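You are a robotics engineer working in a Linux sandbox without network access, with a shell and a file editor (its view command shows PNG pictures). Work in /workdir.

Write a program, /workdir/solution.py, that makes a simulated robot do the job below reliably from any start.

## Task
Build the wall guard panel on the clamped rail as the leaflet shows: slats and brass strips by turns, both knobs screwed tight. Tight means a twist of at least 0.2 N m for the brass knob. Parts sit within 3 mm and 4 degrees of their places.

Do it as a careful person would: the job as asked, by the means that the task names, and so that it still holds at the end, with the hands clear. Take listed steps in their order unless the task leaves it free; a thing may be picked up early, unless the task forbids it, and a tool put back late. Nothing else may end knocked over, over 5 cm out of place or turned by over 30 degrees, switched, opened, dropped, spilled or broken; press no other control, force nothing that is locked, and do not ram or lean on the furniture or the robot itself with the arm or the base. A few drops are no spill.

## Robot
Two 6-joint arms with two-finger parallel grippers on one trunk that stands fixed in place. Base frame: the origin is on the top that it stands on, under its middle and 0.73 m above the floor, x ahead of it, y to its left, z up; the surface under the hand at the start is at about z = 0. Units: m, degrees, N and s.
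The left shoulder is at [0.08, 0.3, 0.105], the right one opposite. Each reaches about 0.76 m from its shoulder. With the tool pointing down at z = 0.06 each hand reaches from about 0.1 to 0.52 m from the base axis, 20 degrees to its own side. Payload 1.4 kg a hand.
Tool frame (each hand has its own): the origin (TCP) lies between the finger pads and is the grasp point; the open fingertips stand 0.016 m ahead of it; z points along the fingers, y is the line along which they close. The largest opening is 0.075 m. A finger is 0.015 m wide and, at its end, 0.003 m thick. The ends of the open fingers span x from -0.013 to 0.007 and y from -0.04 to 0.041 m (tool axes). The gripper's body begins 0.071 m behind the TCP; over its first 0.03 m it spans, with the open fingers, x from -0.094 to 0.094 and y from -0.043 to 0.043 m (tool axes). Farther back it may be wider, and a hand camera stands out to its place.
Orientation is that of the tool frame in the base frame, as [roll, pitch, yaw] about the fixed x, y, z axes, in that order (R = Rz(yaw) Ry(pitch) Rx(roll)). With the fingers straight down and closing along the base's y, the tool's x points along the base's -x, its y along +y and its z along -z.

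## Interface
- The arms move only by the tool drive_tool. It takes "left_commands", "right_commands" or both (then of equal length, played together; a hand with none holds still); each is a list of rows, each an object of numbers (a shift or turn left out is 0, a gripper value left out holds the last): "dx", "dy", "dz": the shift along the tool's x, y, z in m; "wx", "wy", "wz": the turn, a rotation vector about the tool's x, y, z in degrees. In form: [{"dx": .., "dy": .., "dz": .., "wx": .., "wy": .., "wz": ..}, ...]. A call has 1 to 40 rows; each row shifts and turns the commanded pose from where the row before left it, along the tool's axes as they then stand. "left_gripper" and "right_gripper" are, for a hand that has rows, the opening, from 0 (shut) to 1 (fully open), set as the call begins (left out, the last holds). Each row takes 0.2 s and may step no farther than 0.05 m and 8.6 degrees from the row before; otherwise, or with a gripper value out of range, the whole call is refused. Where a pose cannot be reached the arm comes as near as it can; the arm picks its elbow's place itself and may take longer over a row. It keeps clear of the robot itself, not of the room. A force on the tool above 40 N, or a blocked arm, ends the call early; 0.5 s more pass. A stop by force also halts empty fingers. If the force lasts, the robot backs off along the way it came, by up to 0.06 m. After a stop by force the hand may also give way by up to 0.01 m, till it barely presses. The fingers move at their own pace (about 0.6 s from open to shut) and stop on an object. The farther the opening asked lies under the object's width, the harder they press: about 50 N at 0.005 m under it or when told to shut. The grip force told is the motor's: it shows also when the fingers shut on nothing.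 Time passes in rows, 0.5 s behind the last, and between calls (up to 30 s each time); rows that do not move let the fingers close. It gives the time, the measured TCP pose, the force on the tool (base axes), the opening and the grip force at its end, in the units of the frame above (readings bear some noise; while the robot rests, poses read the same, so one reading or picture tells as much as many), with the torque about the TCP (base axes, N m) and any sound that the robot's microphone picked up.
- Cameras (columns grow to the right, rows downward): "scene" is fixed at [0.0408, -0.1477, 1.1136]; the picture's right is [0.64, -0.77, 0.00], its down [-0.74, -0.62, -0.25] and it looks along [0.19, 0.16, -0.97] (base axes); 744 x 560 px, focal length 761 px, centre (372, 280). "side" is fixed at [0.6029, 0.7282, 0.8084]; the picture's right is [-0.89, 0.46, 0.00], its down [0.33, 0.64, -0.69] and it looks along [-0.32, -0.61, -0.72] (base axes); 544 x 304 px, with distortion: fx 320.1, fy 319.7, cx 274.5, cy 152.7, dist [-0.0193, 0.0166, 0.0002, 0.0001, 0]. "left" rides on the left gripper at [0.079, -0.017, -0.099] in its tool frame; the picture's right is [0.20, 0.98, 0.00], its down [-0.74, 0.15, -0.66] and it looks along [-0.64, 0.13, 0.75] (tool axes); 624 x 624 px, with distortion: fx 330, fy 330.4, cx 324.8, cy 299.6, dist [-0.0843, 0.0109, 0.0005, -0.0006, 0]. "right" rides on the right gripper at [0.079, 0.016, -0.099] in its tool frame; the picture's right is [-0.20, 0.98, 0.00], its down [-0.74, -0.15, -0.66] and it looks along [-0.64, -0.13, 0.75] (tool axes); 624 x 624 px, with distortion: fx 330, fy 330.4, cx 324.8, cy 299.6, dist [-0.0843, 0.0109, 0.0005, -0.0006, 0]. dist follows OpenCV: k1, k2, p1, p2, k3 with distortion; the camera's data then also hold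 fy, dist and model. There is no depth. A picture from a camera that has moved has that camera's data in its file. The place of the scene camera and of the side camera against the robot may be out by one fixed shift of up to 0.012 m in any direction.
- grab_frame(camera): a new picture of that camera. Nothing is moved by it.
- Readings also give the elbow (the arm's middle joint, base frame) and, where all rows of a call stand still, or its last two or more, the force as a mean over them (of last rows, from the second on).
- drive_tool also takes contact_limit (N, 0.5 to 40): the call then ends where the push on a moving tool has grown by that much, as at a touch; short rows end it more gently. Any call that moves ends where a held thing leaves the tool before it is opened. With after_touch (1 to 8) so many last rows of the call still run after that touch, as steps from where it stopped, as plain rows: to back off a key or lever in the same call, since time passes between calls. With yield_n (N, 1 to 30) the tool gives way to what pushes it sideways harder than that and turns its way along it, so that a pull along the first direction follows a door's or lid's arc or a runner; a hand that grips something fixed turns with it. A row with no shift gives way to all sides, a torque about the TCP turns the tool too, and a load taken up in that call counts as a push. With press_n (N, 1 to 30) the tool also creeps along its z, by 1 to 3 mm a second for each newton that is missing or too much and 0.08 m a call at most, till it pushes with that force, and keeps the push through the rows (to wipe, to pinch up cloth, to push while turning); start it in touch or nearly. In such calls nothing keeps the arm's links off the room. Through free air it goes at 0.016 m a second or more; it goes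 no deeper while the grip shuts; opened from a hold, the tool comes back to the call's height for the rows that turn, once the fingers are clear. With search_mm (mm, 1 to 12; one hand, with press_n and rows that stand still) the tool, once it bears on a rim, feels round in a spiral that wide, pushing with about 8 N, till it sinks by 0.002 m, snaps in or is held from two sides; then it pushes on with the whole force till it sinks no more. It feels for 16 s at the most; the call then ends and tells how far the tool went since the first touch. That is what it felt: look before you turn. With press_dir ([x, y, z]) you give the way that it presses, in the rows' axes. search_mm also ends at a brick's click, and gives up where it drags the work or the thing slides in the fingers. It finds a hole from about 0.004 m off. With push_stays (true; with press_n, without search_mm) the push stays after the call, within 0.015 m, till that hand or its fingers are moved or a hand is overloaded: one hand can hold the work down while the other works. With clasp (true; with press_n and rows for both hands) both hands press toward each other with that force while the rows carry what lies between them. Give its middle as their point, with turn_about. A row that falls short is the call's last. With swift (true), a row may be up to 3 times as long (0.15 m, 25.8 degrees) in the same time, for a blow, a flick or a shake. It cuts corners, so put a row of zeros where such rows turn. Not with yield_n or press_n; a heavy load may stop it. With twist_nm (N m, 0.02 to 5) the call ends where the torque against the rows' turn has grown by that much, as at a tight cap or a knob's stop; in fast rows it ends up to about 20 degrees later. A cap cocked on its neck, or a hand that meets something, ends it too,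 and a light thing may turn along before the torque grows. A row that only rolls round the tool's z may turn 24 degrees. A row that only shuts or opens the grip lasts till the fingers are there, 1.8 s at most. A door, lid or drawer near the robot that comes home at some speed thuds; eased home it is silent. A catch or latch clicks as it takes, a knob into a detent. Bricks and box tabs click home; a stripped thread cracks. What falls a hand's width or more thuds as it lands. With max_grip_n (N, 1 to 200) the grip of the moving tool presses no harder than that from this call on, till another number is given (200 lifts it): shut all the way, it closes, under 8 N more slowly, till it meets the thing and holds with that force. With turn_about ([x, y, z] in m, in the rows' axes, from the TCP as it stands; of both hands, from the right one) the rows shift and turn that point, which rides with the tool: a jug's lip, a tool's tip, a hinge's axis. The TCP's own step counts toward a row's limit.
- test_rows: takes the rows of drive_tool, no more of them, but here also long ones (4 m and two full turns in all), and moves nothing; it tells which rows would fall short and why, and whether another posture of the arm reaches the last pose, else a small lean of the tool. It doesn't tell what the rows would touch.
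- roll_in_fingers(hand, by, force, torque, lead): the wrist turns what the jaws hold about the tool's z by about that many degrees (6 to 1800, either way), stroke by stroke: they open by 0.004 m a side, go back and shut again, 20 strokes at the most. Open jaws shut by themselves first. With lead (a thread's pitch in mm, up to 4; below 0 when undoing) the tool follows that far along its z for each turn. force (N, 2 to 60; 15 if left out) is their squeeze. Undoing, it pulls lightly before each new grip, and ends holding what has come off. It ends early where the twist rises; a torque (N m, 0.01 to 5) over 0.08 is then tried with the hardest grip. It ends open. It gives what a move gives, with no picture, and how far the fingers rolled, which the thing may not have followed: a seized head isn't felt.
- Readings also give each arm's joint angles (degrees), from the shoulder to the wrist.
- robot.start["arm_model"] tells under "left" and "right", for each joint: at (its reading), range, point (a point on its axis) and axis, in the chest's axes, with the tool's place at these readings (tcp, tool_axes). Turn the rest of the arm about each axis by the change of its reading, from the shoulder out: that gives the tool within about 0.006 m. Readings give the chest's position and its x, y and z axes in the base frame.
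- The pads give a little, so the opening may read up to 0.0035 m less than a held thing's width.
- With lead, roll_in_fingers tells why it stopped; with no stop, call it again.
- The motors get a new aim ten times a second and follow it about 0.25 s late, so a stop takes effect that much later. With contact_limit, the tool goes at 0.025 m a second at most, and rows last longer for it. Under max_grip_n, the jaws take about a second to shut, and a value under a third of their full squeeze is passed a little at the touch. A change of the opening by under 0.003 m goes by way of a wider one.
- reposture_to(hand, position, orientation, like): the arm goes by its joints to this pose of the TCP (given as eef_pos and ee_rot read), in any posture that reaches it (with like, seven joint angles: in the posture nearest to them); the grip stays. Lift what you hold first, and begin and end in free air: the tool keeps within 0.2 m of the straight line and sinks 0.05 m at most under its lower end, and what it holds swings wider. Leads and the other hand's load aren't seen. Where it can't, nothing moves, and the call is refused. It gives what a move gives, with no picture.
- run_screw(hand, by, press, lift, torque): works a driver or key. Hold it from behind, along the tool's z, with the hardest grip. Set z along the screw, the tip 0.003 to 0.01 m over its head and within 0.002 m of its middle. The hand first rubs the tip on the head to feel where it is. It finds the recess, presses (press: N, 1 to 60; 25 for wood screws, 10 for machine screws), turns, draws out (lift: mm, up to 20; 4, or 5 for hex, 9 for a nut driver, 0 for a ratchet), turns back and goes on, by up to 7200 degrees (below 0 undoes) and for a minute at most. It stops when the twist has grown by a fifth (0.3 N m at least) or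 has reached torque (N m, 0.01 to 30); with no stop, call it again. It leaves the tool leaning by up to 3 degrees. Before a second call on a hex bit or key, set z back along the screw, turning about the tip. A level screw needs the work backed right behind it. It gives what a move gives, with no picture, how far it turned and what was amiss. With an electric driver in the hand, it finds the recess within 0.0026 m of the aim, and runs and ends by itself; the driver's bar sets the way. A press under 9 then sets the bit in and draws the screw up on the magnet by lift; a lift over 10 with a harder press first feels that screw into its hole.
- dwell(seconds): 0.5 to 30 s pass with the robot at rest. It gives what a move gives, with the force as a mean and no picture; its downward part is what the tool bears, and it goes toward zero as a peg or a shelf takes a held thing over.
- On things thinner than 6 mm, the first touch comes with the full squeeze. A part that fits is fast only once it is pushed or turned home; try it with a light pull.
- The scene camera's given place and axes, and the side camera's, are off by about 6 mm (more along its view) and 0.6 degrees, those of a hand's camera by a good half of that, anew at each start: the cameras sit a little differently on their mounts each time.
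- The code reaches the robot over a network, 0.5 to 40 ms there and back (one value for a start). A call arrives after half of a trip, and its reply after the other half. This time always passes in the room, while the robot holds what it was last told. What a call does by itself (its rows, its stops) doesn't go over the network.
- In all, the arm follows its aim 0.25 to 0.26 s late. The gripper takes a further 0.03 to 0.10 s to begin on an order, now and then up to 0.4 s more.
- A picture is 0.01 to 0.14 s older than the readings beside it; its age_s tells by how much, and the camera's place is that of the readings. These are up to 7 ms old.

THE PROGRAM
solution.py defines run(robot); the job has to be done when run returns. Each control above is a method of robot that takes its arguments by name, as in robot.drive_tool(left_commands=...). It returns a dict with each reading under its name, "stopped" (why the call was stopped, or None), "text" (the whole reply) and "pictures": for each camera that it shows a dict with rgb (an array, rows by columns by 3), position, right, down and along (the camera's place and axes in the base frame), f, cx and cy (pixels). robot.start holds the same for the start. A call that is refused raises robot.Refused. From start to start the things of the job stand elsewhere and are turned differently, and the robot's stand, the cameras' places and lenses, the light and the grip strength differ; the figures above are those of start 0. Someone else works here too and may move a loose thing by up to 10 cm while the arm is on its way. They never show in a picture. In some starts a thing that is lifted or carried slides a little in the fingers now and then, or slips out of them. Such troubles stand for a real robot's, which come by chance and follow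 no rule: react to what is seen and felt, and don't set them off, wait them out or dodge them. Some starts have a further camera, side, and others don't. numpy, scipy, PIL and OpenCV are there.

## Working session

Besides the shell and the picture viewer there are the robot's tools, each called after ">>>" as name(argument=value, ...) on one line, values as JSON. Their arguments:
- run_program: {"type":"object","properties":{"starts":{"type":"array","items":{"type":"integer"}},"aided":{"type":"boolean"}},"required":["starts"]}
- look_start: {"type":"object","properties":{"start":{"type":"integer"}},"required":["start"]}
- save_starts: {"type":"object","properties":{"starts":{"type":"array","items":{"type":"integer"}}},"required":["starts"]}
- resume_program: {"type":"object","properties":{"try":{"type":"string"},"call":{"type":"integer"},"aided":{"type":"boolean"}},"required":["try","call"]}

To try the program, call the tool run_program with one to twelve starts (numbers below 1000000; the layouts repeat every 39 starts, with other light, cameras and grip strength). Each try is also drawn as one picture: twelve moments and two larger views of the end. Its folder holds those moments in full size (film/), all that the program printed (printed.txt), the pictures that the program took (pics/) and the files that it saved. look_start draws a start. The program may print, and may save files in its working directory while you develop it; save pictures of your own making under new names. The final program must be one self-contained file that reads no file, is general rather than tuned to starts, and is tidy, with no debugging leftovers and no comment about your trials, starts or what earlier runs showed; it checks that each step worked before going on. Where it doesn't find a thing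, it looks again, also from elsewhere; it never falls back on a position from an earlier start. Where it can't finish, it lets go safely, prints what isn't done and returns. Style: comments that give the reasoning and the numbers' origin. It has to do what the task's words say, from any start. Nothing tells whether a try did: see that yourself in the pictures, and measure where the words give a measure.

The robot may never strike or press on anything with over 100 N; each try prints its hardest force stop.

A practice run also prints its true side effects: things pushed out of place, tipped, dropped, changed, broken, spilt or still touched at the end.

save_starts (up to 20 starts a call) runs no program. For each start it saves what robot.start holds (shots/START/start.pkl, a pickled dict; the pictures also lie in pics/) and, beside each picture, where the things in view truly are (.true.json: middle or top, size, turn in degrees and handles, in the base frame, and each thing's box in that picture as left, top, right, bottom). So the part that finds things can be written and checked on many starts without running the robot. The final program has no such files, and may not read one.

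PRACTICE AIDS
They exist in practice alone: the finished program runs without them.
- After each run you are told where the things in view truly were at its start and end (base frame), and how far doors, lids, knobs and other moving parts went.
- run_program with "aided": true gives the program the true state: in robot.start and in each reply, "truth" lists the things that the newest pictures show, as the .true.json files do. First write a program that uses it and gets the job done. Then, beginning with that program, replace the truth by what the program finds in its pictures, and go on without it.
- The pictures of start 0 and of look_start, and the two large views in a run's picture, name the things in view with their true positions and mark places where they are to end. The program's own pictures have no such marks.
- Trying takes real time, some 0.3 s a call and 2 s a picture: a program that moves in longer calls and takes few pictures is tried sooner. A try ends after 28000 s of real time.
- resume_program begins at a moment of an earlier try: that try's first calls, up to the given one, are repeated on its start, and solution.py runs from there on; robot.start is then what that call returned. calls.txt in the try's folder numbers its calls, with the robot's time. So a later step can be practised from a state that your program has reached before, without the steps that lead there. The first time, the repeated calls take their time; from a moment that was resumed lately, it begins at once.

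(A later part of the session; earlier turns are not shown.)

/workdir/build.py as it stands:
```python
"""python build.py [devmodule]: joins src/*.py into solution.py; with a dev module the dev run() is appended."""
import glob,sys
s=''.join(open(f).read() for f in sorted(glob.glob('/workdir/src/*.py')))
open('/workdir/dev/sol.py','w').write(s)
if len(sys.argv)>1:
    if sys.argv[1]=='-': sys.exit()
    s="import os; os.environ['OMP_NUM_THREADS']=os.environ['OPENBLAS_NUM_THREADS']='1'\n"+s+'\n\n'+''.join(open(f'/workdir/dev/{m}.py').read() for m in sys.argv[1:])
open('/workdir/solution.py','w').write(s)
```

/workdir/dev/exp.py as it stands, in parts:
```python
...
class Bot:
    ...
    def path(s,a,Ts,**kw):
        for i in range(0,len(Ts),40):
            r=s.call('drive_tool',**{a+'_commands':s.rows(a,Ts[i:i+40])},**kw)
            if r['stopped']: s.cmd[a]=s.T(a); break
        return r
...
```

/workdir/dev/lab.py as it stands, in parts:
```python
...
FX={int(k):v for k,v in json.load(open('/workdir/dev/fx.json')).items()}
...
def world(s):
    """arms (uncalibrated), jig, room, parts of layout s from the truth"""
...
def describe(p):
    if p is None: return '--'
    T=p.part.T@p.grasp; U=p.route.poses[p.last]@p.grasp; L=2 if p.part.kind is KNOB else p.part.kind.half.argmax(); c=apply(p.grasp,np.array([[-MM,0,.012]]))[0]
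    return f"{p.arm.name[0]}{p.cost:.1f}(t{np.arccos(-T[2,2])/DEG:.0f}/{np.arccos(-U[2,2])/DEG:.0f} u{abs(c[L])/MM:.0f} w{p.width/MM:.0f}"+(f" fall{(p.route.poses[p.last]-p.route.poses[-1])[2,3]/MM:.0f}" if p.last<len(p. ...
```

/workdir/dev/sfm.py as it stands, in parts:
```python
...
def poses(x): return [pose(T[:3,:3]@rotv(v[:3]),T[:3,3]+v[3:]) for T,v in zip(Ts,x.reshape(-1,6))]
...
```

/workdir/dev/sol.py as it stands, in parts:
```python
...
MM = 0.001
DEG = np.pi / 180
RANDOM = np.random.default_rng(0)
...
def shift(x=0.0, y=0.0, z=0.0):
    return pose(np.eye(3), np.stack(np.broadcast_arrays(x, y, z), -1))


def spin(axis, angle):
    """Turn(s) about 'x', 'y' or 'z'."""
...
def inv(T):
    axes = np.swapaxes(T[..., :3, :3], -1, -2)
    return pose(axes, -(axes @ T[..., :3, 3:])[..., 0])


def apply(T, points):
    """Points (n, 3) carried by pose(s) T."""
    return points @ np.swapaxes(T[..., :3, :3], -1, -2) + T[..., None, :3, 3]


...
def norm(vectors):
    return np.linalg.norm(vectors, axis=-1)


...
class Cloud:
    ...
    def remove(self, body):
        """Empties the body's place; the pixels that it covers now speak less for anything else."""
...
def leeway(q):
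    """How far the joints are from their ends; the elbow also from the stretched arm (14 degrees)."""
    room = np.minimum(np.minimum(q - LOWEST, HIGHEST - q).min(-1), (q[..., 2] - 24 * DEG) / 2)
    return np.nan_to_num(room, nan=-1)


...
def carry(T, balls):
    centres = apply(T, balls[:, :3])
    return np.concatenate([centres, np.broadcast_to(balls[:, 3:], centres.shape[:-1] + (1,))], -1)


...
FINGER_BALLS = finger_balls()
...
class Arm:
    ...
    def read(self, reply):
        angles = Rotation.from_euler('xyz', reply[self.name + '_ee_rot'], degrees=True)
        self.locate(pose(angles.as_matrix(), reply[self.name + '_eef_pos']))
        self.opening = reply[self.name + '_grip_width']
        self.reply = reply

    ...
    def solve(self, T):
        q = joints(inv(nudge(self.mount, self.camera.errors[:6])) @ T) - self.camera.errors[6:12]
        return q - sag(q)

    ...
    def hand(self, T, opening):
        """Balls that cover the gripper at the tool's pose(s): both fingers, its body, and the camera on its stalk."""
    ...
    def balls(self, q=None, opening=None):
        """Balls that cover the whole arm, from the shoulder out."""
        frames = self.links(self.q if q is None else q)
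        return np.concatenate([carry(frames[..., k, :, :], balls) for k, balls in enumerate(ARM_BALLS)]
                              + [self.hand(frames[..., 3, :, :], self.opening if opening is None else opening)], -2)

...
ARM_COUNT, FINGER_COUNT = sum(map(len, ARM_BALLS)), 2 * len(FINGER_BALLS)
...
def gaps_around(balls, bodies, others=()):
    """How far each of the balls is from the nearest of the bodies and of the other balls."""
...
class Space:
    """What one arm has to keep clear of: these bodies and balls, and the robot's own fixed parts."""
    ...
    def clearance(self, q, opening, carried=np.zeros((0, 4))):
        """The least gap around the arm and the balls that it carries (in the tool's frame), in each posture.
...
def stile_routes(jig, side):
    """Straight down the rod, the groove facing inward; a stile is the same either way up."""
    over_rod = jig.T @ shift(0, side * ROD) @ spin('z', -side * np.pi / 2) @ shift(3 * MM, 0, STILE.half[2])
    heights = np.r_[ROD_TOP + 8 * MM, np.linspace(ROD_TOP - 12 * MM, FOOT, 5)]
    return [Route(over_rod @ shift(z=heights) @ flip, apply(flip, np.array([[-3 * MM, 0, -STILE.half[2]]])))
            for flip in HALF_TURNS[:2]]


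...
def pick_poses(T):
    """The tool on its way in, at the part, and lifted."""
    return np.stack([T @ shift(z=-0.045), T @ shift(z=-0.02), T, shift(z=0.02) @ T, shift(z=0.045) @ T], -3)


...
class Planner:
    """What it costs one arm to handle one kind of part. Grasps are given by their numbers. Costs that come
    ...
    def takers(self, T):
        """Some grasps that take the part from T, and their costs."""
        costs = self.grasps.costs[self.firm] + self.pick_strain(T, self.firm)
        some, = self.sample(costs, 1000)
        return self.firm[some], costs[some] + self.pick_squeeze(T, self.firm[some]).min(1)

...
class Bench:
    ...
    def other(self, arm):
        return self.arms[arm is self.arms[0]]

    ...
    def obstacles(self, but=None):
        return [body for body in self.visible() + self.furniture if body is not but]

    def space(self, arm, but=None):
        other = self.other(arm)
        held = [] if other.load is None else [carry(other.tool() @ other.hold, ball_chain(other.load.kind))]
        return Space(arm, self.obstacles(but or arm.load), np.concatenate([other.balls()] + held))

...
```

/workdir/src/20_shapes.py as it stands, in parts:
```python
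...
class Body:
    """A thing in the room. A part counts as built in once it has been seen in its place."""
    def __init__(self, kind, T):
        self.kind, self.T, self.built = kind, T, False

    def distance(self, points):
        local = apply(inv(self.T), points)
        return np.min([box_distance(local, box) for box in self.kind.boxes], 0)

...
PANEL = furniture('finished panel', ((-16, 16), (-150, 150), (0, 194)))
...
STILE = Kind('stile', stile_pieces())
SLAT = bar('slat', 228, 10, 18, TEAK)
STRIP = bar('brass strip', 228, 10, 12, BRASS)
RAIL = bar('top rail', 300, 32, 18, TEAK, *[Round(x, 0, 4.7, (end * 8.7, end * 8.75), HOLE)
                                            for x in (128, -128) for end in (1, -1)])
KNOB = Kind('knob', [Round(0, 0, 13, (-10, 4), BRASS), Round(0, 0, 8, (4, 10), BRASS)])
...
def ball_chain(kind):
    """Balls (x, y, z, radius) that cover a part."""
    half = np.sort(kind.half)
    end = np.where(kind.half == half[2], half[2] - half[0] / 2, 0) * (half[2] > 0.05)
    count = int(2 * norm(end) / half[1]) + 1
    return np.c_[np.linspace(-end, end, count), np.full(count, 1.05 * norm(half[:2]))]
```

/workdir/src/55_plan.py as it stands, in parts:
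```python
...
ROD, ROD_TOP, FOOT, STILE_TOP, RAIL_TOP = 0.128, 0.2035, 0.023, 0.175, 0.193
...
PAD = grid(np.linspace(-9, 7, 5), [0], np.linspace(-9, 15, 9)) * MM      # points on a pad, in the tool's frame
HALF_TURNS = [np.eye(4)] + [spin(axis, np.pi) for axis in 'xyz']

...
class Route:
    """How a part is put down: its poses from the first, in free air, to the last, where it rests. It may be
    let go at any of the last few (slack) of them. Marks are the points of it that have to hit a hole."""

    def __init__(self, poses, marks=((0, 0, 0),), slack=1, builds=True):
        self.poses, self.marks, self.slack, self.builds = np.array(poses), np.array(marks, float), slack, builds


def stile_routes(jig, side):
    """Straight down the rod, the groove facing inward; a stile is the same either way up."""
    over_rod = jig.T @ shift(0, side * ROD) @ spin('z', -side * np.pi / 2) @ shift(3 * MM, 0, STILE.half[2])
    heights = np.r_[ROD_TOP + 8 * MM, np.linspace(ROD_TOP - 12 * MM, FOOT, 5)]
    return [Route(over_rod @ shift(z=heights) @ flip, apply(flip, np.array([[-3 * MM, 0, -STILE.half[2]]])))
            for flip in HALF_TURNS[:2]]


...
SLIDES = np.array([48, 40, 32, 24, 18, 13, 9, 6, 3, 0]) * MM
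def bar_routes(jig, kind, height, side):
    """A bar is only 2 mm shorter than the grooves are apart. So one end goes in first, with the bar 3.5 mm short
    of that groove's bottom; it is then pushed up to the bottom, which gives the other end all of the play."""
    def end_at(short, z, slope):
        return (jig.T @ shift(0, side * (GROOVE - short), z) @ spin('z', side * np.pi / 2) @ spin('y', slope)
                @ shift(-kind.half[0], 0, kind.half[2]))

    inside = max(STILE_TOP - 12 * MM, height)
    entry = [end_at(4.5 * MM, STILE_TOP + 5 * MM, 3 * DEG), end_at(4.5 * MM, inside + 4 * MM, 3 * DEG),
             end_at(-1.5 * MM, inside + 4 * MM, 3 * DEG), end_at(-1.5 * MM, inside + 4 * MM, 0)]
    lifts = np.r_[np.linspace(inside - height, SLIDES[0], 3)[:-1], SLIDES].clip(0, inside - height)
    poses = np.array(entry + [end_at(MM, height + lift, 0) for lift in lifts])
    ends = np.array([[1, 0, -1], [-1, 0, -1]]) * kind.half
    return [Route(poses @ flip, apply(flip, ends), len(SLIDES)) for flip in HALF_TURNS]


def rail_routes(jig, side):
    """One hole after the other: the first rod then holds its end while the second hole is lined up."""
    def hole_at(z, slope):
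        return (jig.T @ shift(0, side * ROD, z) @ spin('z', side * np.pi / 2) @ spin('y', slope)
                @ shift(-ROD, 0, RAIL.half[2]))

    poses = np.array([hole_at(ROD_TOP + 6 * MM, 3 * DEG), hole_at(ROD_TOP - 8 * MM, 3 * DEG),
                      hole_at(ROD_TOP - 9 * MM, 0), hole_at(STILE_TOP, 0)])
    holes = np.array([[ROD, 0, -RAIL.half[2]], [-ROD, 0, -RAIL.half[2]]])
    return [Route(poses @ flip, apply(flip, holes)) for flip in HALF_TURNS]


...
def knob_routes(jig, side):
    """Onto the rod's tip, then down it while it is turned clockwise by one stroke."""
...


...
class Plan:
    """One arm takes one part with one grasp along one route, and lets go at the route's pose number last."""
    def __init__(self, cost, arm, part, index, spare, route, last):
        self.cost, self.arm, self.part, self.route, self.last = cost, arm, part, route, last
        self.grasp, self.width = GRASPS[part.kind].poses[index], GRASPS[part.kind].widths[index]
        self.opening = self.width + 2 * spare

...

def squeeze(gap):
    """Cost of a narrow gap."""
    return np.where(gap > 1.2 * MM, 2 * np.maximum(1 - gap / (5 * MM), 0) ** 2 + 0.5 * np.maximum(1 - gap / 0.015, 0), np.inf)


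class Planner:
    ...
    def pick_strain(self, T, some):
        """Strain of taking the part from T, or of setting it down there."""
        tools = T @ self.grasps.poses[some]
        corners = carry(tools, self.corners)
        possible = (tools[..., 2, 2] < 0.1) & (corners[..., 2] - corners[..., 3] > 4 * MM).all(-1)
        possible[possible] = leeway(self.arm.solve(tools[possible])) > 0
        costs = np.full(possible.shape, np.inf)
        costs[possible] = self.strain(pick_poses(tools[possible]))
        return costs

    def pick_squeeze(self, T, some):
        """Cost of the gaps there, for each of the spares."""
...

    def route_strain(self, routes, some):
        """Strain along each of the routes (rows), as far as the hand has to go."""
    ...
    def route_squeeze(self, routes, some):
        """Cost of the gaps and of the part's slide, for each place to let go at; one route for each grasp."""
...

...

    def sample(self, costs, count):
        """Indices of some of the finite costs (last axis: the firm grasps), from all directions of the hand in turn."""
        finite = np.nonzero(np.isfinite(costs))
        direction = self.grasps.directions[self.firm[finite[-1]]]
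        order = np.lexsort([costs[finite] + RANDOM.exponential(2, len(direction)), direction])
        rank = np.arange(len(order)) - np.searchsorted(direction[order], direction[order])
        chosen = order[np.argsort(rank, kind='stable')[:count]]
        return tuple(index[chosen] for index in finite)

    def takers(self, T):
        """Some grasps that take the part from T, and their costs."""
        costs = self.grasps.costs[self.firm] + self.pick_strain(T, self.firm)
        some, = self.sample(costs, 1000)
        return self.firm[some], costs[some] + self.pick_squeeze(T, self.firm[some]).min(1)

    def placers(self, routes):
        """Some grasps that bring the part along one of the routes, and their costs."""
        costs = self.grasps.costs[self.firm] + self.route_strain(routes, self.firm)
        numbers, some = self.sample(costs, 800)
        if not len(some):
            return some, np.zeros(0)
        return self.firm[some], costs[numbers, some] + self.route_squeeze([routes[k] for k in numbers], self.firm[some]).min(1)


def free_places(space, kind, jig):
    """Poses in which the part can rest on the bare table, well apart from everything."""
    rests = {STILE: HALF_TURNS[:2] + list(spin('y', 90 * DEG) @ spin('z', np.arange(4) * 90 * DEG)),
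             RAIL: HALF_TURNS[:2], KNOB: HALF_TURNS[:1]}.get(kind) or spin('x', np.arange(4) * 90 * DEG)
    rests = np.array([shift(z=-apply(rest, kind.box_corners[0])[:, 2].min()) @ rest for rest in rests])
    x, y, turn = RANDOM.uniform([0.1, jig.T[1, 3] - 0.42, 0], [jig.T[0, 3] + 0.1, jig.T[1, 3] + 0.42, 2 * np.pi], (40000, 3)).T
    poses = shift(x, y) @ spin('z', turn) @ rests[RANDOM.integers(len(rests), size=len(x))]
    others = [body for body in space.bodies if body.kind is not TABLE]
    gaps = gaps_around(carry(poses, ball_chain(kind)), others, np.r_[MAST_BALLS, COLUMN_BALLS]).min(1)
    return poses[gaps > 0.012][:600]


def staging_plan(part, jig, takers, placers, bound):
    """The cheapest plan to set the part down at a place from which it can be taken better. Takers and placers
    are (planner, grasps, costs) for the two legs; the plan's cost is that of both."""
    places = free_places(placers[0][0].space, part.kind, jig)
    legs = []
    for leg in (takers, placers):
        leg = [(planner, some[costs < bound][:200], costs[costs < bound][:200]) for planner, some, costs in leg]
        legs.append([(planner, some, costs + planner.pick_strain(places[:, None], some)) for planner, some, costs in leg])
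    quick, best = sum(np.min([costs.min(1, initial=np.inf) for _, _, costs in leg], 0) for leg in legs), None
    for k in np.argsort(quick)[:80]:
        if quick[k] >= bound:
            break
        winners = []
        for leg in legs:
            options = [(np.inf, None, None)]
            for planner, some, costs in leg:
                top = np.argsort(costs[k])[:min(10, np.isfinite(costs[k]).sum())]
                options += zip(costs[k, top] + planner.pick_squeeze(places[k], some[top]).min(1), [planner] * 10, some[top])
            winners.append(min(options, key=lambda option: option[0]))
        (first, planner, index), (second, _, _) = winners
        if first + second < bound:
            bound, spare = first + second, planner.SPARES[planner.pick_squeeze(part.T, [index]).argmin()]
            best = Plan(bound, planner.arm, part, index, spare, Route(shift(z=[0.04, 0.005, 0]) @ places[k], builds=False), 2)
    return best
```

View /workdir/start0/pics/000_scene.png

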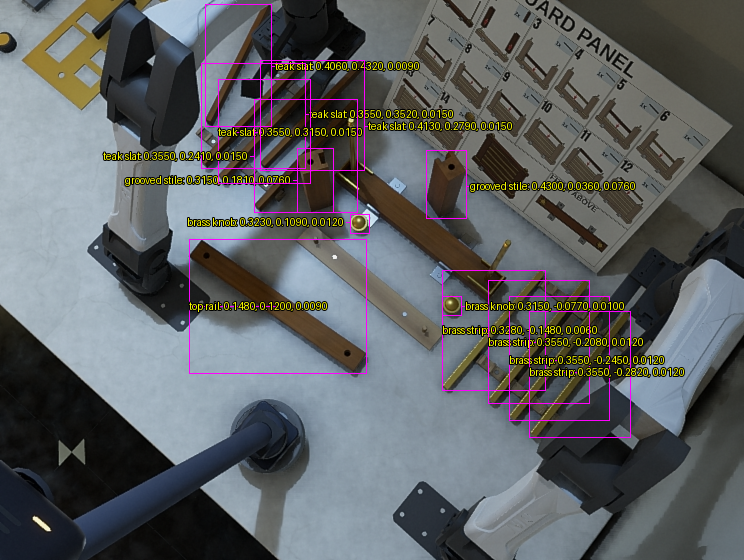

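```bash
cd /workdir && cat > tmp/p4.py <<'EOF'
import sys; sys.path.insert(0,'/workdir/dev')
from lab import *
def case(s,xy,stiles):
    arms,jig,room,P=world(s)
    if stiles:
        for b,sd in zip([b for b in P if b.kind is STILE],(1,-1)): b.T=stile_routes(jig,sd)[0].poses[-1]; b.built=True
    p=min(P,key=lambda b:norm((b.T[:2,3]-jig.T[:2,3])/MM-xy)); print('==',s,p.kind.name,stiles,[(b.kind.name,((b.T[:3,3]-jig.T[:3,3])/MM).round().tolist()) for b in P if b.kind in (STILE,KNOB)])
    K=[Planner(Space(a,[jig]+room+[b for b in P if b is not p]),p.kind) for a in arms]
    for k in K:
        some,c=k.takers(p.T); print(k.arm.name,'takers',len(c),np.isfinite(c).sum(),c.min(initial=99))
        if len(c) and not np.isfinite(c).any():
            q=k.arm.solve(pick_poses(p.T@k.grasps.poses[some])); g=k.space.clearance(q,k.grasps.widths[some,None]+.008).min(1); i=g.argmax(); B=k.arm.balls(q[i],k.grasps.widths[some[i]]+.008)
            for b in k.space.bodies:
                G=gaps_around(B,[b]).min(0)
                if G.min()<.005: print('    best gap',g[i]/MM,b.kind.name,G.min()/MM,'ball',G.argmin(),ARM_COUNT,FINGER_COUNT,(B[2,G.argmin(),:3]-jig.T[:3,3])/MM)
for st in (0,1): case(8,(-36,39),st); case(38,(40,104),st)
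EOF
python build.py - && python tmp/p4.py; ls runs/008_start19 | head -30; cat runs/008_start19/result.txt 2>/dev/null | tail -20
```

```text
== 8 knob 0 [('stile', [85.0, 102.0, 76.0]), ('stile', [100.0, 18.0, 76.0]), ('knob', [-36.0, 39.0, 10.0]), ('knob', [-102.0, 45.0, 16.0])]
left takers 1000 3 3.469761734479191
right takers 1000 5 3.523254472201095
== 38 knob 0 [('stile', [-70.0, -147.0, 76.0]), ('stile', [43.0, 33.0, 75.0]), ('knob', [-121.0, 24.0, 16.0]), ('knob', [40.0, 104.0, 10.0])]
left takers 1000 2 3.0554494624966555
right takers 273 0 99.0
    best gap -11.700178303613882 clamped rail -8.829135864725039 ball 48 19 94 [ 13.17 108.9   17.58]
    best gap -11.700178303613882 table -0.2941508246384274 ball 24 19 94 [ 25.67 116.78   1.71]
    best gap -11.700178303613882 stile -8.70017830361388 ball 123 19 94 [19.79 46.57 90.8 ]
    best gap -11.700178303613882 knob 2.371566870171638 ball 142 19 94 [-82.44  24.59  24.75]
== 8 knob 1 [('stile', [0.0, 125.0, 99.0]), ('stile', [0.0, -125.0, 99.0]), ('knob', [-36.0, 39.0, 10.0]), ('knob', [-102.0, 45.0, 16.0])]
left takers 1000 3 3.469761734479191
right takers 1000 3 3.7594520999072634
== 38 knob 1 [('stile', [0.0, 125.0, 99.0]), ('stile', [0.0, -125.0, 99.0]), ('knob', [-121.0, 24.0, 16.0]), ('knob', [40.0, 104.0, 10.0])]
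left takers 1000 0 99.0
    best gap -1.6855414175665582 clamped rail 0.09239979989425885 ball 71 19 94 [35.81 83.98  3.69]
    best gap -1.6855414175665582 table 1.6872576444307146 ball 71 19 94 [35.81 83.98  3.69]
    best gap -1.6855414175665582 stile -0.9216788367554362 ball 65 19 94 [ 30.51 132.8   77.94]
right takers 273 0 99.0
    best gap -2.601080835033168 clamped rail -2.601080835033168 ball 19 19 94 [ 20.4  105.67  14.87]
    best gap -2.601080835033168 table 1.71797627500986 ball 71 19 94 [ 59.56 102.39   3.72]
    best gap -2.601080835033168 stile -0.583135376643791 ball 61 19 94 [ 11.15  94.78 114.58]
calls.txt
film
film.png
log.pkl
n0056_take.jpg
n0065_load.jpg
n0074_load.jpg
n0079_seat.jpg
n0084_take.jpg
n0093_load.jpg
n0102_load.jpg
n0107_seat.jpg
n0113_take.jpg
n0123_load.jpg
n0131_load.jpg
n0139_load.jpg
n0147_load.jpg
n0158_load.jpg
n0163_seat.jpg
n0169_take.jpg
n0180_load.jpg
n0188_load.jpg
n0199_load.jpg
n0204_seat.jpg
n0210_take.jpg
n0224_load.jpg
n0232_load.jpg
n0240_load.jpg
n0248_load.jpg
n0259_load.jpg
```

```bash
cd /workdir && python - <<'EOF'
import re
p='src/55_plan.py'; s=open(p).read()
s=s.replace('''    """How a part is put down: its poses from the first, in free air, to the last, where it rests. It may be
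    let go at any of the last few (slack) of them. Marks are the points of it that have to hit a hole."""

    def __init__(self, poses, marks=((0, 0, 0),), slack=1, builds=True):
        self.poses, self.marks, self.slack, self.builds = np.array(poses), np.array(marks, float), slack, builds
''','''    """How a part is put down: its poses from the first, in free air, to the last, where it rests. Marks are the
    points of it that have to hit a hole, and gates the numbers of the poses at which one after the other is in.
    It may be let go at any of the last few (slack) poses."""

    def __init__(self, poses, marks=((0, 0, 0),), gates=(), slack=1, builds=True):
        self.poses, self.marks = np.array(poses), np.array(marks, float)
        self.gates, self.slack, self.builds = gates, slack, builds
''')
s=s.replace("apply(flip, np.array([[-3 * MM, 0, -STILE.half[2]]])))","apply(flip, np.array([[-3 * MM, 0, -STILE.half[2]]])), [1])")
s=s.replace("Route(poses @ flip, apply(flip, ends), len(SLIDES))","Route(poses @ flip, apply(flip, ends), [3], len(SLIDES))")
s=s.replace("Route(poses @ flip, apply(flip, holes))","Route(poses @ flip, apply(flip, holes), [1, 2])")
s=s.replace('''        self.cost, self.arm, self.part, self.route, self.last = cost, arm, part, route, last
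''','''        self.cost, self.arm, self.part, self.index, self.route, self.last = cost, arm, part, index, route, last
''')
s=s.replace('''        corners = carry(tools, self.corners)
        possible = (tools[..., 2, 2] < 0.1) & (corners[..., 2] - corners[..., 3] > 4 * MM).all(-1)
''','''        outer = np.r_[self.corners + [0, 0, 0, 3 * MM], FINGERTIP]
        heights = tools[..., 2, :3] @ outer[:, :3].T + tools[..., 2, 3:] - outer[:, 3]
        possible = (tools[..., 2, 2] < 0.1) & (heights > 1.2 * MM).all(-1)
''')
s=s.replace('''HALF_TURNS = [np.eye(4)]''','''FINGERTIP = FINGER_BALLS[FINGER_BALLS[:, 2] > 0.012] * [1, 0, 1, 1]
HALF_TURNS = [np.eye(4)]''')
s=s.replace('''    def takers(self, T):
        """Some grasps that take the part from T, and their costs."""
        costs = self.grasps.costs[self.firm] + self.pick_strain(T, self.firm)
        some, = self.sample(costs, 1000)
        return self.firm[some], costs[some] + self.pick_squeeze(T, self.firm[some]).min(1)

    def placers(self, routes):
        """Some grasps that bring the part along one of the routes, and their costs."""
        costs = self.grasps.costs[self.firm] + self.route_strain(routes, self.firm)
        numbers, some = self.sample(costs, 800)
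        if not len(some):
            return some, np.zeros(0)
        return self.firm[some], costs[numbers, some] + self.route_squeeze([routes[k] for k in numbers], self.firm[some]).min(1)
''','''    def takers(self, T):
        """Grasps that take the part from T, and their costs."""
        costs = self.grasps.costs[self.firm] + self.pick_strain(T, self.firm)
        some, = self.sample(costs, 3000)
        gaps = [self.pick_squeeze(T, self.firm[some[k:k + 200]]).min(1) for k in range(0, len(some), 200)]
        return self, self.firm[some], costs[some] + np.concatenate([[]] + gaps)

    def placers(self, routes):
        """Grasps that bring the part along one of the routes, and their costs."""
        costs = self.grasps.costs[self.firm] + self.route_strain(routes, self.firm)
        numbers, some = self.sample(costs, 1600)
        gaps = [self.route_squeeze([routes[n] for n in numbers[k:k + 100]], self.firm[some[k:k + 100]]).min(1)
                for k in range(0, len(some), 100)]
        return self, self.firm[some], costs[numbers, some] + np.concatenate([[]] + gaps)

    def holders(self):
        """Grasps of all sorts, and their costs."""
        some = self.firm[self.sample(self.grasps.costs[self.firm], 300)]
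        return self, some, self.grasps.costs[some]
''')
i=s.index('def staging_plan')
s=s[:i]+'''def staging_plan(part, jig, takers, placers, bound):
    """The cheapest plan to set the part down at a place from which it can be taken better. Takers and placers
    are, for either leg, (planner, grasps, costs) of each arm; the plan's cost is that of both legs."""
    places = free_places(placers[0][0].space, part.kind, jig)
    legs = []
    for leg in (takers, placers):
        leg = [(planner, some[costs < bound][:300], costs[costs < bound][:300]) for planner, some, costs in leg]
        legs.append([(planner, some, costs + np.concatenate([planner.pick_strain(few[:, None], some)
                                                             for few in np.array_split(places, 10)]))
                     for planner, some, costs in leg])
    quick, best = sum(np.min([costs.min(1, initial=np.inf) for _, _, costs in leg], 0) for leg in legs), None
    for k in np.argsort(quick)[:150]:
        if quick[k] >= bound:
            break
        winners = []
        for leg in legs:
            options = [(np.inf, None, None)]
            for planner, some, costs in leg:
                top = np.argsort(costs[k])[:min(12, np.isfinite(costs[k]).sum())]
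                options += zip(costs[k, top] + planner.pick_squeeze(places[k], some[top]).min(1), [planner] * 12, some[top])
            winners.append(min(options, key=lambda option: option[0]))
        (first, planner, index), (second, _, _) = winners
        if first + second < bound:
            bound, spare = first + second, planner.SPARES[planner.pick_squeeze(part.T, [index]).argmin()]
            best = Plan(bound, planner.arm, part, index, spare, Route(shift(z=[0.04, 0.005, 0]) @ places[k], builds=False), 2)
    return best
'''
s=s.replace("return poses[gaps > 0.012][:600]","return poses[gaps > 0.012][:1500]")
open(p,'w').write(s)
EOF
cat > src/65_choose.py <<'EOF'


# ------------------------------------------------------------------------------ choosing a move

class Tactics(Bench):
    """Decides which part goes where next, by which arm."""

    def loose(self, kind=None):
        return [part for part in self.parts if kind in (None, part.kind) and not part.built]

    def planners(self, part, bodies=None):
        return [Planner(Space(arm, bodies or self.obstacles(part)), part.kind) for arm in self.arms]

    def pinned(self, part):
        """Whether another loose part lies on it."""
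        middle = apply(part.T, ball_chain(part.kind)[:, :3])
        above = np.concatenate([middle + [0, 0, part.kind.half.min() + lift] for lift in (0.005, 0.015, 0.03)])
        return any(other.distance(above).min() < 0 for other in self.loose() if other is not part)

    def put_aside(self, part, bound=25.0):
        """A plan to set the part down where it is in nobody's way, even with the panel finished."""
        later = self.planners(part, self.obstacles(part) + [Body(PANEL, self.jig.T)])
        return staging_plan(part, self.jig, [planner.takers(part.T) for planner in self.planners(part)],
                            [planner.holders() for planner in later], bound)

    def rescue(self):
        """A plan to move a part away that the growing panel would hem in, or None."""
        panel = Body(PANEL, self.jig.T)
        for part in self.loose():
            if part.kind is not STILE and panel.distance(apply(part.T, ball_chain(part.kind)[:, :3])).min() < 0.09:
                later = self.planners(part, [self.jig, panel] + self.furniture + [k for k in self.loose(KNOB) if k is not part])
                if min(planner.takers(part.T)[2].min(initial=np.inf) for planner in later) > 5.5 and not self.pinned(part):
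                    if plan := self.put_aside(part):
                        return plan
        return None

    def choose(self, kind, routes):
        """The best next move towards putting a part of this kind in, on one of routes(arm), or None."""
        parts, best = [part for part in self.loose(kind) if not self.pinned(part)], None
        for part in parts:
            for planner in self.planners(part):
                best = planner.plan(part, routes(planner.arm), best.cost if best else 14.0) or best
        # Handling a part twice has its own risks, so it has to save something.
        if best is None or best.cost > 9 and not best.part.staged:
            bound = best.cost - 1 if best else 25.0
            for part in parts:
                planners = self.planners(part)
                plan = staging_plan(part, self.jig, [planner.takers(part.T) for planner in planners],
                                    [planner.placers(routes(planner.arm)) for planner in planners], bound)
                best, bound = (plan, plan.cost) if plan else (best, bound)
        return best or self.clear_way(kind, routes)

    def clear_way(self, kind, routes):
        """A plan to put aside the loose part that is nearest to the wanted ones or to their place, or None."""
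        needed = np.concatenate([apply(T, ball_chain(kind)[:, :3]) for T in
                                 [part.T for part in self.loose(kind)] + [routes(self.arms[0])[0].poses[-1]]])
        others = [part for part in self.loose() if part.kind is not kind and not part.staged and not self.pinned(part)]
        for part in sorted(others, key=lambda part: part.distance(needed).min())[:4]:
            if plan := self.put_aside(part):
                return plan
        return None
EOF
sed -i 's/self.kind, self.T, self.built = kind, T, False/self.kind, self.T, self.built, self.staged = kind, T, False, False/' src/20_shapes.py
cat > tmp/p1.py <<'EOF'
import sys; sys.path.insert(0,'/workdir/dev')
from lab import *
for s in map(int,sys.argv[1:]):
    arms,jig,room,P=world(s); t0=time.process_time(); o=[]
    J=Tactics.__new__(Tactics); J.arms,J.jig,J.furniture,J.parts=arms,jig,room,P
    def move(q): q.part.T=q.route.poses[-1]; q.part.staged=True
    def step(k,routes):
        for _ in range(5):
            p=J.choose(k,routes)
            if p is None or p.route.builds: break
            o.append('{'+p.part.kind.name+describe(p)+'}'); move(p)
        else: p=None
        L=J.loose(k)
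        o.append(describe(p)+('' if p else f'[{k.name} '+' '.join(str(((b.T[:3,3]-jig.T[:3,3])/MM).round()) for b in L)+']'))
        b=p.part if p else L[0] if L else Body(k,np.eye(4))
        b.T=(p.route if p else routes(arms[0])[0]).poses[-1]; b.built=True
        if b not in P: P.append(b)
        return b
    def early():
        for _ in range(4):
            q=J.rescue()
            if not q: break
            o.append('{EARLY %s %s '%(q.part.kind.name,((q.part.T[:3,3]-jig.T[:3,3])/MM).round())+describe(q)+'}'); move(q)
    sides=[1,-1]
    for _ in range(2):
        early(); b=step(STILE,lambda a:[r for sd in sides for r in stile_routes(jig,sd)]); sides.remove(np.sign((inv(jig.T)@b.T)[1,3]))
    z=FOOT; early(); o.append('\n   ')
    for k in [SLAT,STRIP]*5:
        step(k,lambda a:bar_routes(jig,k,z,a.side)); z+=2*k.half[2]
    o.append('\n   '); step(RAIL,lambda a:rail_routes(jig,a.side))
    sides=[1,-1]
    for _ in range(2):
        b=step(KNOB,lambda a:[r for sd in sides for r in knob_routes(jig,sd)]); sides.remove(np.sign((inv(jig.T)@b.T)[1,3]))
    print(s,FX[s],' '.join(o),f't{time.process_time()-t0:.0f}',flush=True)
EOF
python build.py - && (timeout 560 python tmp/p1.py 8 38 17 > tmp/o1.txt 2>&1 & timeout 560 python tmp/p1.py 27 21 31 > tmp/o2.txt 2>&1; wait); cat tmp/o1.txt tmp/o2.txt
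```

```text
8 [0.425, -0.015] {EARLY knob [-36.  39.  10.] l6.4(t12/12 u1 w26)} r1.4(t72/72 u14 w28) l1.8(t84/84 u45 w36) 
    l3.8(t42/42 u58 w10 fall6) r5.8(t42/42 u58 w10) l3.6(t48/48 u62 w10) r5.8(t42/42 u58 w10) l3.9(t42/42 u58 w10) r5.7(t36/36 u52 w10 fall9) l2.6(t36/36 u47 w10 fall3) r5.0(t36/36 u27 w10) l5.4(t6/90 u72 w18 fall13) r5.8(t36/36 u47 w10) 
    l3.4(t42/42 u21 w32) r3.3(t30/30 u1 w26) l3.5(t36/36 u1 w26) t15
38 [0.425, -0.015] {EARLY knob [ 40. 104.  10.] l5.9(t6/6 u1 w26)} r0.9(t60/60 u2 w36) {stiler1.8(t36/36 u10 w36)} l0.9(t60/60 u2 w36) 
    l3.1(t48/48 u79 w10 fall3) r5.5(t42/42 u58 w10) l3.7(t48/48 u62 w10) r5.5(t42/42 u58 w10) l4.1(t42/42 u58 w10) r5.5(t42/42 u58 w10) l3.2(t36/36 u50 w10) r3.7(t36/36 u27 w10) l2.1(t36/36 u15 w10) r4.1(t36/36 u7 w10) 
    l3.4(t42/42 u21 w32) r3.3(t30/30 u1 w26) l3.5(t36/36 u1 w26) t18
17 [0.425, -0.065] l0.9(t66/66 u2 w36) {stiler1.8(t54/54 u7 w28)} r0.9(t66/66 u2 w36) 
    {slatl5.6(t0/0 u8 w10)} r3.5(t42/42 u62 w10) r5.0(t36/36 u54 w10) {slatl5.6(t0/0 u0 w10)} r3.4(t42/42 u62 w10) r5.0(t36/36 u54 w10) l5.7(t42/42 u47 w10 fall32) r5.0(t36/36 u54 w10) l2.7(t42/42 u47 w10 fall3) r4.0(t36/36 u27 w10) l2.9(t42/42 u26 w10) {top railr3.8(t0/0 u0 w32)} {knobr5.5(t30/30 u1 w26)} {knobr5.5(t30/30 u1 w26)} --[brass strip [ -39. -162.    5.]] 
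    r3.9(t42/42 u1 w32) r3.4(t30/30 u1 w26) l3.6(t36/36 u1 w26) t138
27 [0.425, 0.035] l0.9(t60/60 u2 w36) r0.9(t60/60 u6 w28) 
    l2.8(t48/48 u63 w10 fall3) {slatl4.9(t30/30 u58 w10)} {slatl3.6(t0/0 u0 w10)} {knobl5.4(t30/30 u1 w26)} {top raill3.8(t0/0 u0 w32)} {knobr5.5(t30/30 u1 w26)} --[brass strip [ -39. -181.    6.] [ -20. -243.   12.] [ -20. -280.   12.] [ -11. -335.   12.] [ -99. -405.    6.]] l2.5(t48/48 u63 w10) r8.6(t36/36 u52 w10 fall40) l3.4(t42/42 u62 w10) r5.8(t36/36 u47 w10 fall13) r3.2(t36/36 u50 w10) r3.8(t36/36 u27 w10) l4.3(t0/90 u0 w18 fall13) {brass stripr6.8(t0/0 u0 w10)} l4.1(t24/24 u2 w10) 
    l3.2(t30/30 u1 w32) l3.3(t30/30 u1 w26) r3.5(t36/36 u1 w26) t240
21 [0.425, 0.035] l0.9(t60/60 u2 w36) l1.3(t1/84 u14 w36) 
    l2.9(t42/42 u63 w10 fall3) {top railr3.8(t0/0 u0 w32)} {slatl3.6(t0/0 u0 w10)} {knobl5.3(t30/30 u1 w26)} {slatl3.7(t0/0 u0 w10)} {slatl3.6(t0/0 u0 w10)} --[brass strip [  46. -413.    6.] [ -20. -243.   12.] [ -20. -280.   12.] [  -4. -361.   12.] [ -20. -206.   12.]] l3.4(t42/42 u62 w10) r8.6(t36/36 u52 w10 fall40) l3.4(t42/42 u62 w10) r5.8(t36/36 u47 w10 fall13) l3.4(t42/42 u62 w10) r3.8(t36/36 u27 w10) l2.8(t36/36 u10 w10) r2.8(t42/42 u7 w10) 
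    l3.2(t30/30 u1 w32) l3.3(t30/30 u1 w26) --[knob ] t208
31 [0.425, 0.035] l1.0(t72/72 u1 w36) r1.8(t90/90 u60 w36) 
    l3.5(t42/42 u62 w10) r6.2(t48/48 u62 w10) l3.3(t42/42 u58 w10) r9.0(t36/36 u46 w10 fall48) l3.3(t42/42 u58 w10) r5.8(t36/36 u47 w10 fall13) l2.7(t42/42 u47 w10 fall3) r5.0(t36/36 u27 w10) l3.4(t42/42 u58 w10) {brass stripr7.3(t6/6 u5 w10)} l4.1(t24/24 u2 w10) 
    l3.5(t42/42 u11 w32) l3.3(t30/30 u1 w26) r4.1(t36/36 u1 w26) t51
```

```bash
cd /workdir && ls src && cat > tmp/p5.py <<'EOF'
import sys; sys.path.insert(0,'/workdir/dev')
from lab import *
def setup(s):
    arms,jig,room,P=world(s)
    J=Tactics.__new__(Tactics); J.arms,J.jig,J.furniture,J.parts=arms,jig,room,P
    for b,sd in zip([b for b in P if b.kind is STILE],(1,-1)): b.T=stile_routes(jig,sd)[0].poses[-1]; b.built=True
    return J
def tilt(T): return np.round(np.arccos(-T[...,2,2])/DEG)
J=setup(27); p=min(J.parts,key=lambda b:norm((b.T[:2,3]-J.jig.T[:2,3])/MM-(-20,-243)))
F=free_places(J.planners(p)[0].space,STRIP,J.jig)
for k in J.planners(p):
    R=bar_routes(J.jig,STRIP,.041,k.arm.side)
    _,some,c=k.placers(R); ok=np.isfinite(c); print(k.arm.name,'placers',len(c),ok.sum(),np.sort(c)[:3])
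    if ok.any():
        g=k.grasps.poses[some[ok]]; print(np.unique(np.c_[tilt(g),k.grasps.widths[some[ok]]/MM],axis=0).tolist())
        S=k.pick_strain(F[:,None],some[ok]); print('strain ok',np.isfinite(S).sum())
        for i in some[ok][:12]:
            G=k.grasps.poses[i]; B=k.arm.hand(shift(z=.006)@(np.eye(4) if G[2,2]<0 else spin('x',np.pi))@G,.018); low=B[:,2]-B[:,3]; print(i,tilt(G),(G[:3,3]/MM).round(1),'low',low.min()/MM,low.argmin(),FINGER_COUNT,len(B))
J=setup(17); p=min(J.parts,key=lambda b:norm((b.T[:2,3]-J.jig.T[:2,3])/MM-(-39,-162))); print(p.T,[( (b.T[:3,3]-J.jig.T[:3,3])/MM).round() for b in J.loose(STRIP)])
J.parts=[b for b in J.parts if b.kind is not STRIP or b is p]
print('pinned',J.pinned(p))
for k in J.planners(p):
    _,some,c=k.takers(p.T); print(k.arm.name,'takers',len(c),np.isfinite(c).sum(),c.min(initial=99))
    _,some,c=k.placers(bar_routes(J.jig,STRIP,.161,k.arm.side)); print(k.arm.name,'placers',len(c),np.isfinite(c).sum(),c.min(initial=99))
EOF
python tmp/p5.py
```

```text
10_base.py
20_shapes.py
30_vision.py
35_search.py
40_arm.py
50_space.py
55_plan.py
60_bench.py
65_choose.py
70_job.py
left placers 1600 629 [4.12 4.12 4.12]
[[60.0, 10.000000000000002], [90.0, 12.0], [90.0, 12.000000000000002]]
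strain ok 16154
8164 90.0 [-4. 10. -0.] low -38.999999999999986 98 94 124
8304 90.0 [-0.1 10.  -0. ] low -38.999999999999986 98 94 124
8431 90.0 [-7.  14.4 -0. ] low -38.999999999999986 98 94 124
8569 90.0 [-7.1  9.8 -0. ] low -38.99999999999999 103 94 124
8704 90.0 [-8.2  9.5 -0. ] low -38.99999999999999 103 94 124
8904 90.0 [55.9  9.2 -0. ] low -38.99999999999999 103 94 124
9033 90.0 [49.   9.9 -0. ] low -38.99999999999999 103 94 124
9178 90.0 [58.   9.2 -0. ] low -38.99999999999999 103 94 124
10789 90.0 [45.5 -3.2  0. ] low -39.00000000000001 94 94 124
10930 90.0 [50.6 -7.1  0. ] low -39.0 94 94 124
11069 90.0 [56.3 -5.1  0. ] low -39.00000000000001 94 94 124
11202 90.0 [54.7 -8.   0. ] low -39.0 94 94 124
right placers 1600 665 [3.47 3.52 3.52]
[[90.0, 12.0], [90.0, 12.000000000000002]]
strain ok 6684
8179 90.0 [11. 10. -0.] low -38.999999999999986 98 94 124
8302 90.0 [-0.4 13.  -0. ] low -38.999999999999986 98 94 124
8433 90.0 [-6.4 11.5 -0. ] low -38.999999999999986 98 94 124
8568 90.0 [-7.6 11.2 -0. ] low -38.99999999999999 103 94 124
8719 90.0 [ 6.8  9.5 -0. ] low -38.99999999999999 103 94 124
8854 90.0 [ 5.9  9.2 -0. ] low -38.99999999999999 103 94 124
9154 90.0 [34.1  8.1 -0. ] low -38.99999999999999 103 94 124
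10934 90.0 [55.8 -4.1  0. ] low -39.00000000000001 94 94 124
11200 90.0 [ 52.4 -10.    0. ] low -39.0 94 94 124
11413 90.0 [-2.6 -8.7  0. ] low -38.99999999999999 94 94 124
11543 90.0 [-6.6 -9.5  0. ] low -38.99999999999999 94 94 124
11684 90.0 [ 0.  -8.7  0. ] low -38.99999999999999 94 94 124
[[ 0.98  0.   -0.17  0.39]
 [-0.17  0.   -0.98 -0.23]
 [ 0.    1.    0.    0.01]
 [ 0.    0.    0.    1.  ]] [array([ -39., -162.,    5.]), array([ -20., -280.,   12.]), array([ -20., -317.,   12.]), array([ -20., -243.,   12.]), array([   3., -361.,   10.])]
pinned False
left takers 0 0 99.0
left placers 1600 849 1.6666666666666667
right takers 426 27 4.873374714374608
right placers 1600 770 1.6666666666666667
```

```bash
cd /workdir && python - <<'EOF'
p='src/55_plan.py'; s=open(p).read()
i=s.index('    def sample(self'); j=s.index('def free_places')
s=s[:i]+'''    def assort(self, some, costs):
        """(self, grasps, costs) for a few hundred of the usable grasps: the best from each direction in turn."""
        some, costs = some[np.isfinite(costs)], costs[np.isfinite(costs)]
        direction = self.grasps.directions[some]
        order = np.lexsort([costs + RANDOM.exponential(0.3, len(some)), direction])
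        rank = np.arange(len(order)) - np.searchsorted(direction[order], direction[order])
        chosen = order[np.argsort(rank, kind='stable')[:400]]
        return self, some[chosen], costs[chosen]

    def takers(self, T):
        """Grasps that take the part from T."""
        costs = self.grasps.costs[self.firm] + self.pick_strain(T, self.firm)
        for few in batches(np.nonzero(np.isfinite(costs))[0]):
            costs[few] += self.pick_squeeze(T, self.firm[few]).min(1)
        return self.assort(self.firm, costs)

    def placers(self, routes):
        """Grasps that bring the part along one of the routes."""
        costs = self.grasps.costs[self.firm] + self.route_strain(routes, self.firm)
        numbers, costs = costs.argmin(0), costs.min(0)
        for few in batches(np.nonzero(np.isfinite(costs))[0]):
            costs[few] += self.route_squeeze([routes[k] for k in numbers[few]], self.firm[few]).min(1)
        return self.assort(self.firm, costs)

    def holders(self):
        """Grasps of all sorts."""
        return self.assort(self.firm, self.grasps.costs[self.firm])


'''+s[j:]
s=s.replace('''def squeeze(gap):''','''def batches(values, size=100):
    return [values[first:first + size] for first in range(0, len(values), size)]


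def squeeze(gap):''')
s=s.replace('''    legs = []
    for leg in (takers, placers):
        leg = [(planner, some[costs < bound][:300], costs[costs < bound][:300]) for planner, some, costs in leg]
        legs.append([(planner, some, costs + np.concatenate([planner.pick_strain(few[:, None], some)
                                                             for few in np.array_split(places, 10)]))
                     for planner, some, costs in leg])
''','''    legs = [[(planner, some, costs + np.concatenate([planner.pick_strain(few[:, None], some) for few in batches(places)]))
             for planner, some, costs in leg] for leg in (takers, placers)]
''')
open(p,'w').write(s)
p='src/65_choose.py'; s=open(p).read()
s=s.replace('''            bound = best.cost - 1 if best else 25.0
            for part in parts:
                planners = self.planners(part)
                plan = staging_plan(part, self.jig, [planner.takers(part.T) for planner in planners],
                                    [planner.placers(routes(planner.arm)) for planner in planners], bound)
''','''            bound = best.cost - 1 if best else 25.0
            placers = [Planner(Space(arm, [body for body in self.obstacles() if body not in parts]), kind).placers(routes(arm))
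                       for arm in self.arms]
            for part in parts:
                planners = self.planners(part)
                plan = staging_plan(part, self.jig, [planner.takers(part.T) for planner in planners],
                                    [(planner, *found[1:]) for planner, found in zip(planners, placers)], bound)
''')
open(p,'w').write(s)
EOF
python build.py - && (timeout 560 python tmp/p1.py 17 > tmp/o1.txt 2>&1 & timeout 560 python tmp/p1.py 27 21 > tmp/o2.txt 2>&1; wait); cat tmp/o1.txt tmp/o2.txt
```

```text
17 [0.425, -0.065] l0.9(t66/66 u2 w36) {stiler1.8(t48/48 u5 w28)} r0.9(t66/66 u2 w36) 
    {slatl5.7(t0/0 u0 w10)} r3.5(t42/42 u62 w10) r5.0(t36/36 u54 w10) r4.5(t48/48 u62 w10) r5.0(t36/36 u54 w10) l5.7(t42/42 u47 w10 fall32) r5.0(t36/36 u54 w10) l3.4(t36/36 u50 w10) r4.0(t36/36 u27 w10) l2.1(t42/42 u23 w10) {top railr3.8(t0/0 u0 w32)} {knobl5.6(t30/30 u1 w26)} {knobl5.6(t30/30 u1 w26)} --[brass strip [ -39. -162.    5.]] 
    r3.9(t42/42 u1 w32) r3.4(t30/30 u1 w26) r5.3(t48/48 u1 w26) t206
27 [0.425, 0.035] l0.9(t60/60 u2 w36) r0.9(t60/60 u6 w28) 
    l2.8(t48/48 u63 w10 fall3) {slatl4.8(t30/30 u58 w10)} {slatl3.7(t0/0 u0 w10)} {knobr5.5(t30/30 u1 w26)} {top raill3.8(t0/0 u0 w32)} {knobl5.6(t30/30 u1 w26)} --[brass strip [ -39. -181.    6.] [ -20. -243.   12.] [ -20. -280.   12.] [ -11. -335.   12.] [ -99. -405.    6.]] l2.5(t48/48 u63 w10) r8.6(t36/36 u52 w10 fall40) l3.4(t42/42 u62 w10) r5.8(t36/36 u47 w10 fall13) r3.2(t36/36 u50 w10) r3.8(t36/36 u27 w10) l4.3(t0/90 u0 w18 fall13) {brass stripr6.7(t0/0 u0 w10)} l4.1(t24/24 u2 w10) 
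    l3.2(t30/30 u1 w32) l3.3(t30/30 u1 w26) r3.5(t36/36 u1 w26) t253
21 [0.425, 0.035] l0.9(t60/60 u2 w36) l1.3(t1/84 u14 w36) 
    l2.9(t42/42 u63 w10 fall3) {top railr3.8(t0/0 u0 w32)} {slatl3.6(t0/0 u0 w10)} {knobr5.6(t30/30 u1 w26)} {slatl3.6(t0/0 u0 w10)} {slatl3.7(t0/0 u0 w10)} --[brass strip [  46. -413.    6.] [ -20. -243.   12.] [ -20. -280.   12.] [  -4. -361.   12.] [ -20. -206.   12.]] l3.4(t42/42 u62 w10) r8.6(t36/36 u52 w10 fall40) l3.4(t42/42 u62 w10) r5.8(t36/36 u47 w10 fall13) r3.2(t36/36 u50 w10) r3.8(t36/36 u27 w10) l2.8(t36/36 u10 w10) r2.8(t42/42 u7 w10) 
    l3.2(t30/30 u1 w32) l3.3(t30/30 u1 w26) --[knob ] t215
```

```bash
cd /workdir && cat > tmp/p5.py <<'EOF'
import sys; sys.path.insert(0,'/workdir/dev')
from lab import *
def setup(s,levels):
    arms,jig,room,P=world(s)
    J=Tactics.__new__(Tactics); J.arms,J.jig,J.furniture,J.parts=arms,jig,room,P
    for b,sd in zip([b for b in P if b.kind is STILE],(1,-1)): b.T=stile_routes(jig,sd)[0].poses[-1]; b.built=True
    return J
def build(J,levels,keep):
    z=FOOT
    for k in ([SLAT,STRIP]*5)[:levels]:
        b=[b for b in J.loose(k) if b is not keep][0]; b.T=bar_routes(J.jig,k,z,1)[0].poses[-1]; b.built=True; z+=2*k.half[2]
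    return z
def tilt(T): return np.round(np.arccos(-T[...,2,2])/DEG)
J=setup(27,0); p=min(J.parts,key=lambda b:norm((b.T[:2,3]-J.jig.T[:2,3])/MM-(-20,-243))); z=build(J,1,p)
for k in J.planners(p):
    R=bar_routes(J.jig,STRIP,z,k.arm.side)[:1]
    c=k.grasps.costs[k.firm]+k.route_strain(R,k.firm)[0]; i=np.nonzero(np.isfinite(c))[0]; g=k.firm[i]
    poses=R[0].poses; q=k.arm.solve(poses@k.grasps.poses[g,None]); 
    gaps=np.concatenate([np.where(leeway(x)>2.5*DEG,k.space.clearance(np.nan_to_num(x),.018),-1) for x in batches(q)])
    T=poses[-1]@k.grasps.poses[g]; t=tilt(T); depth=(np.minimum.accumulate(gaps,1)>1.2*MM).sum(1)
    # any pick from the table possible?
    G=k.grasps.poses[g]; B=np.array([ (lambda b:(b[:,2]-b[:,3]).min())(k.arm.hand(shift(z=.006)@x,.018)) for x in G])
    for tt in np.unique(t):
        m=(t==tt)
        j=np.nonzero(m)[0][depth[m].argmax()]; m2=m&(B>1.2*MM)
        print(k.arm.name,tt,m.sum(),'lowest',((poses[depth[j]-1]-poses[-1])[2,3]/MM).round(),'table-pickable',m2.sum(),((poses[depth[m2].max()-1]-poses[-1])[2,3]/MM).round() if m2.any() else '',(B[m].max()/MM).round(1))
J=setup(17,0); p=min(J.parts,key=lambda b:norm((b.T[:2,3]-J.jig.T[:2,3])/MM-(-39,-162))); z=build(J,9,p)
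print('pinned',J.pinned(p))
for k in J.planners(p):
    _,some,c=k.takers(p.T); print(k.arm.name,'takers',len(c),c.min(initial=99),tilt(p.T@k.grasps.poses[some]),(k.grasps.poses[some,0,3]/MM).round())
    _,some,c=k.placers(bar_routes(J.jig,STRIP,z,k.arm.side)); print(k.arm.name,'placers',len(c),c.min(initial=99),np.unique(np.c_[tilt(k.grasps.poses[some]),k.grasps.widths[some]/MM].round(),axis=0).tolist())
EOF
python tmp/p5.py
```

```text
left 18.0 19 lowest 122.0 table-pickable 0  -0.1
left 24.0 75 lowest 122.0 table-pickable 30 122.0 3.4
left 30.0 117 lowest 85.0 table-pickable 36 85.0 2.7
left 36.0 144 lowest 0.0 table-pickable 30 0.0 1.9
left 42.0 143 lowest 0.0 table-pickable 0  0.5
left 48.0 138 lowest 0.0 table-pickable 0  -0.3
left 54.0 124 lowest 9.0 table-pickable 0  -7.5
left 60.0 113 lowest 32.0 table-pickable 0  -23.3
left 66.0 99 lowest 85.0 table-pickable 0  -38.9
left 72.0 58 lowest 126.0 table-pickable 0  -54.2
left 78.0 17 lowest 0.0 table-pickable 0  -64.6
left 90.0 2500 lowest 9.0 table-pickable 0  -39.0
right 24.0 5 lowest 122.0 table-pickable 2 122.0 3.4
right 30.0 20 lowest 85.0 table-pickable 4 122.0 2.7
right 36.0 58 lowest 85.0 table-pickable 13 85.0 1.9
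right 42.0 61 lowest 85.0 table-pickable 0  0.5
right 48.0 68 lowest 0.0 table-pickable 0  -0.3
right 54.0 57 lowest 6.0 table-pickable 0  -6.2
right 60.0 56 lowest 24.0 table-pickable 0  -21.9
right 66.0 55 lowest 85.0 table-pickable 0  -37.5
right 72.0 42 lowest 126.0 table-pickable 0  -52.8
right 78.0 36 lowest 145.0 table-pickable 0  -67.6
right 90.0 3662 lowest 9.0 table-pickable 0  -39.0
pinned False
left takers 0 99.0 [] []
left placers 400 2.4912516817737678 [[36.0, 10.0], [42.0, 10.0], [48.0, 10.0], [54.0, 10.0], [60.0, 10.0], [66.0, 10.0], [114.0, 10.0], [120.0, 10.0], [126.0, 10.0], [132.0, 10.0], [138.0, 10.0], [144.0, 10.0]]
right takers 27 4.873374714374608 [24. 18.  0.  6. 24. 18.  0.  6. 24. 18.  0.  6. 24. 18.  0.  6. 24. 18.  0.  6. 24. 18.  0.  6. 24. 18. 18.] [-42. -56.  64.  56. -57. -55.  64.  61. -52. -61.  59.  55. -62. -60.  59.  61. -67. -65.  64.  60. -47. -66.  59.  56. -72. -70. -71.]
right placers 400 2.3850015136592484 [[18.0, 10.0], [24.0, 10.0], [30.0, 10.0], [36.0, 10.0], [42.0, 10.0], [48.0, 10.0], [54.0, 10.0], [60.0, 10.0], [66.0, 10.0], [114.0, 10.0], [120.0, 10.0], [126.0, 10.0], [132.0, 10.0], [138.0, 10.0], [144.0, 10.0], [150.0, 10.0], [156.0, 10.0], [162.0, 10.0]]
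```

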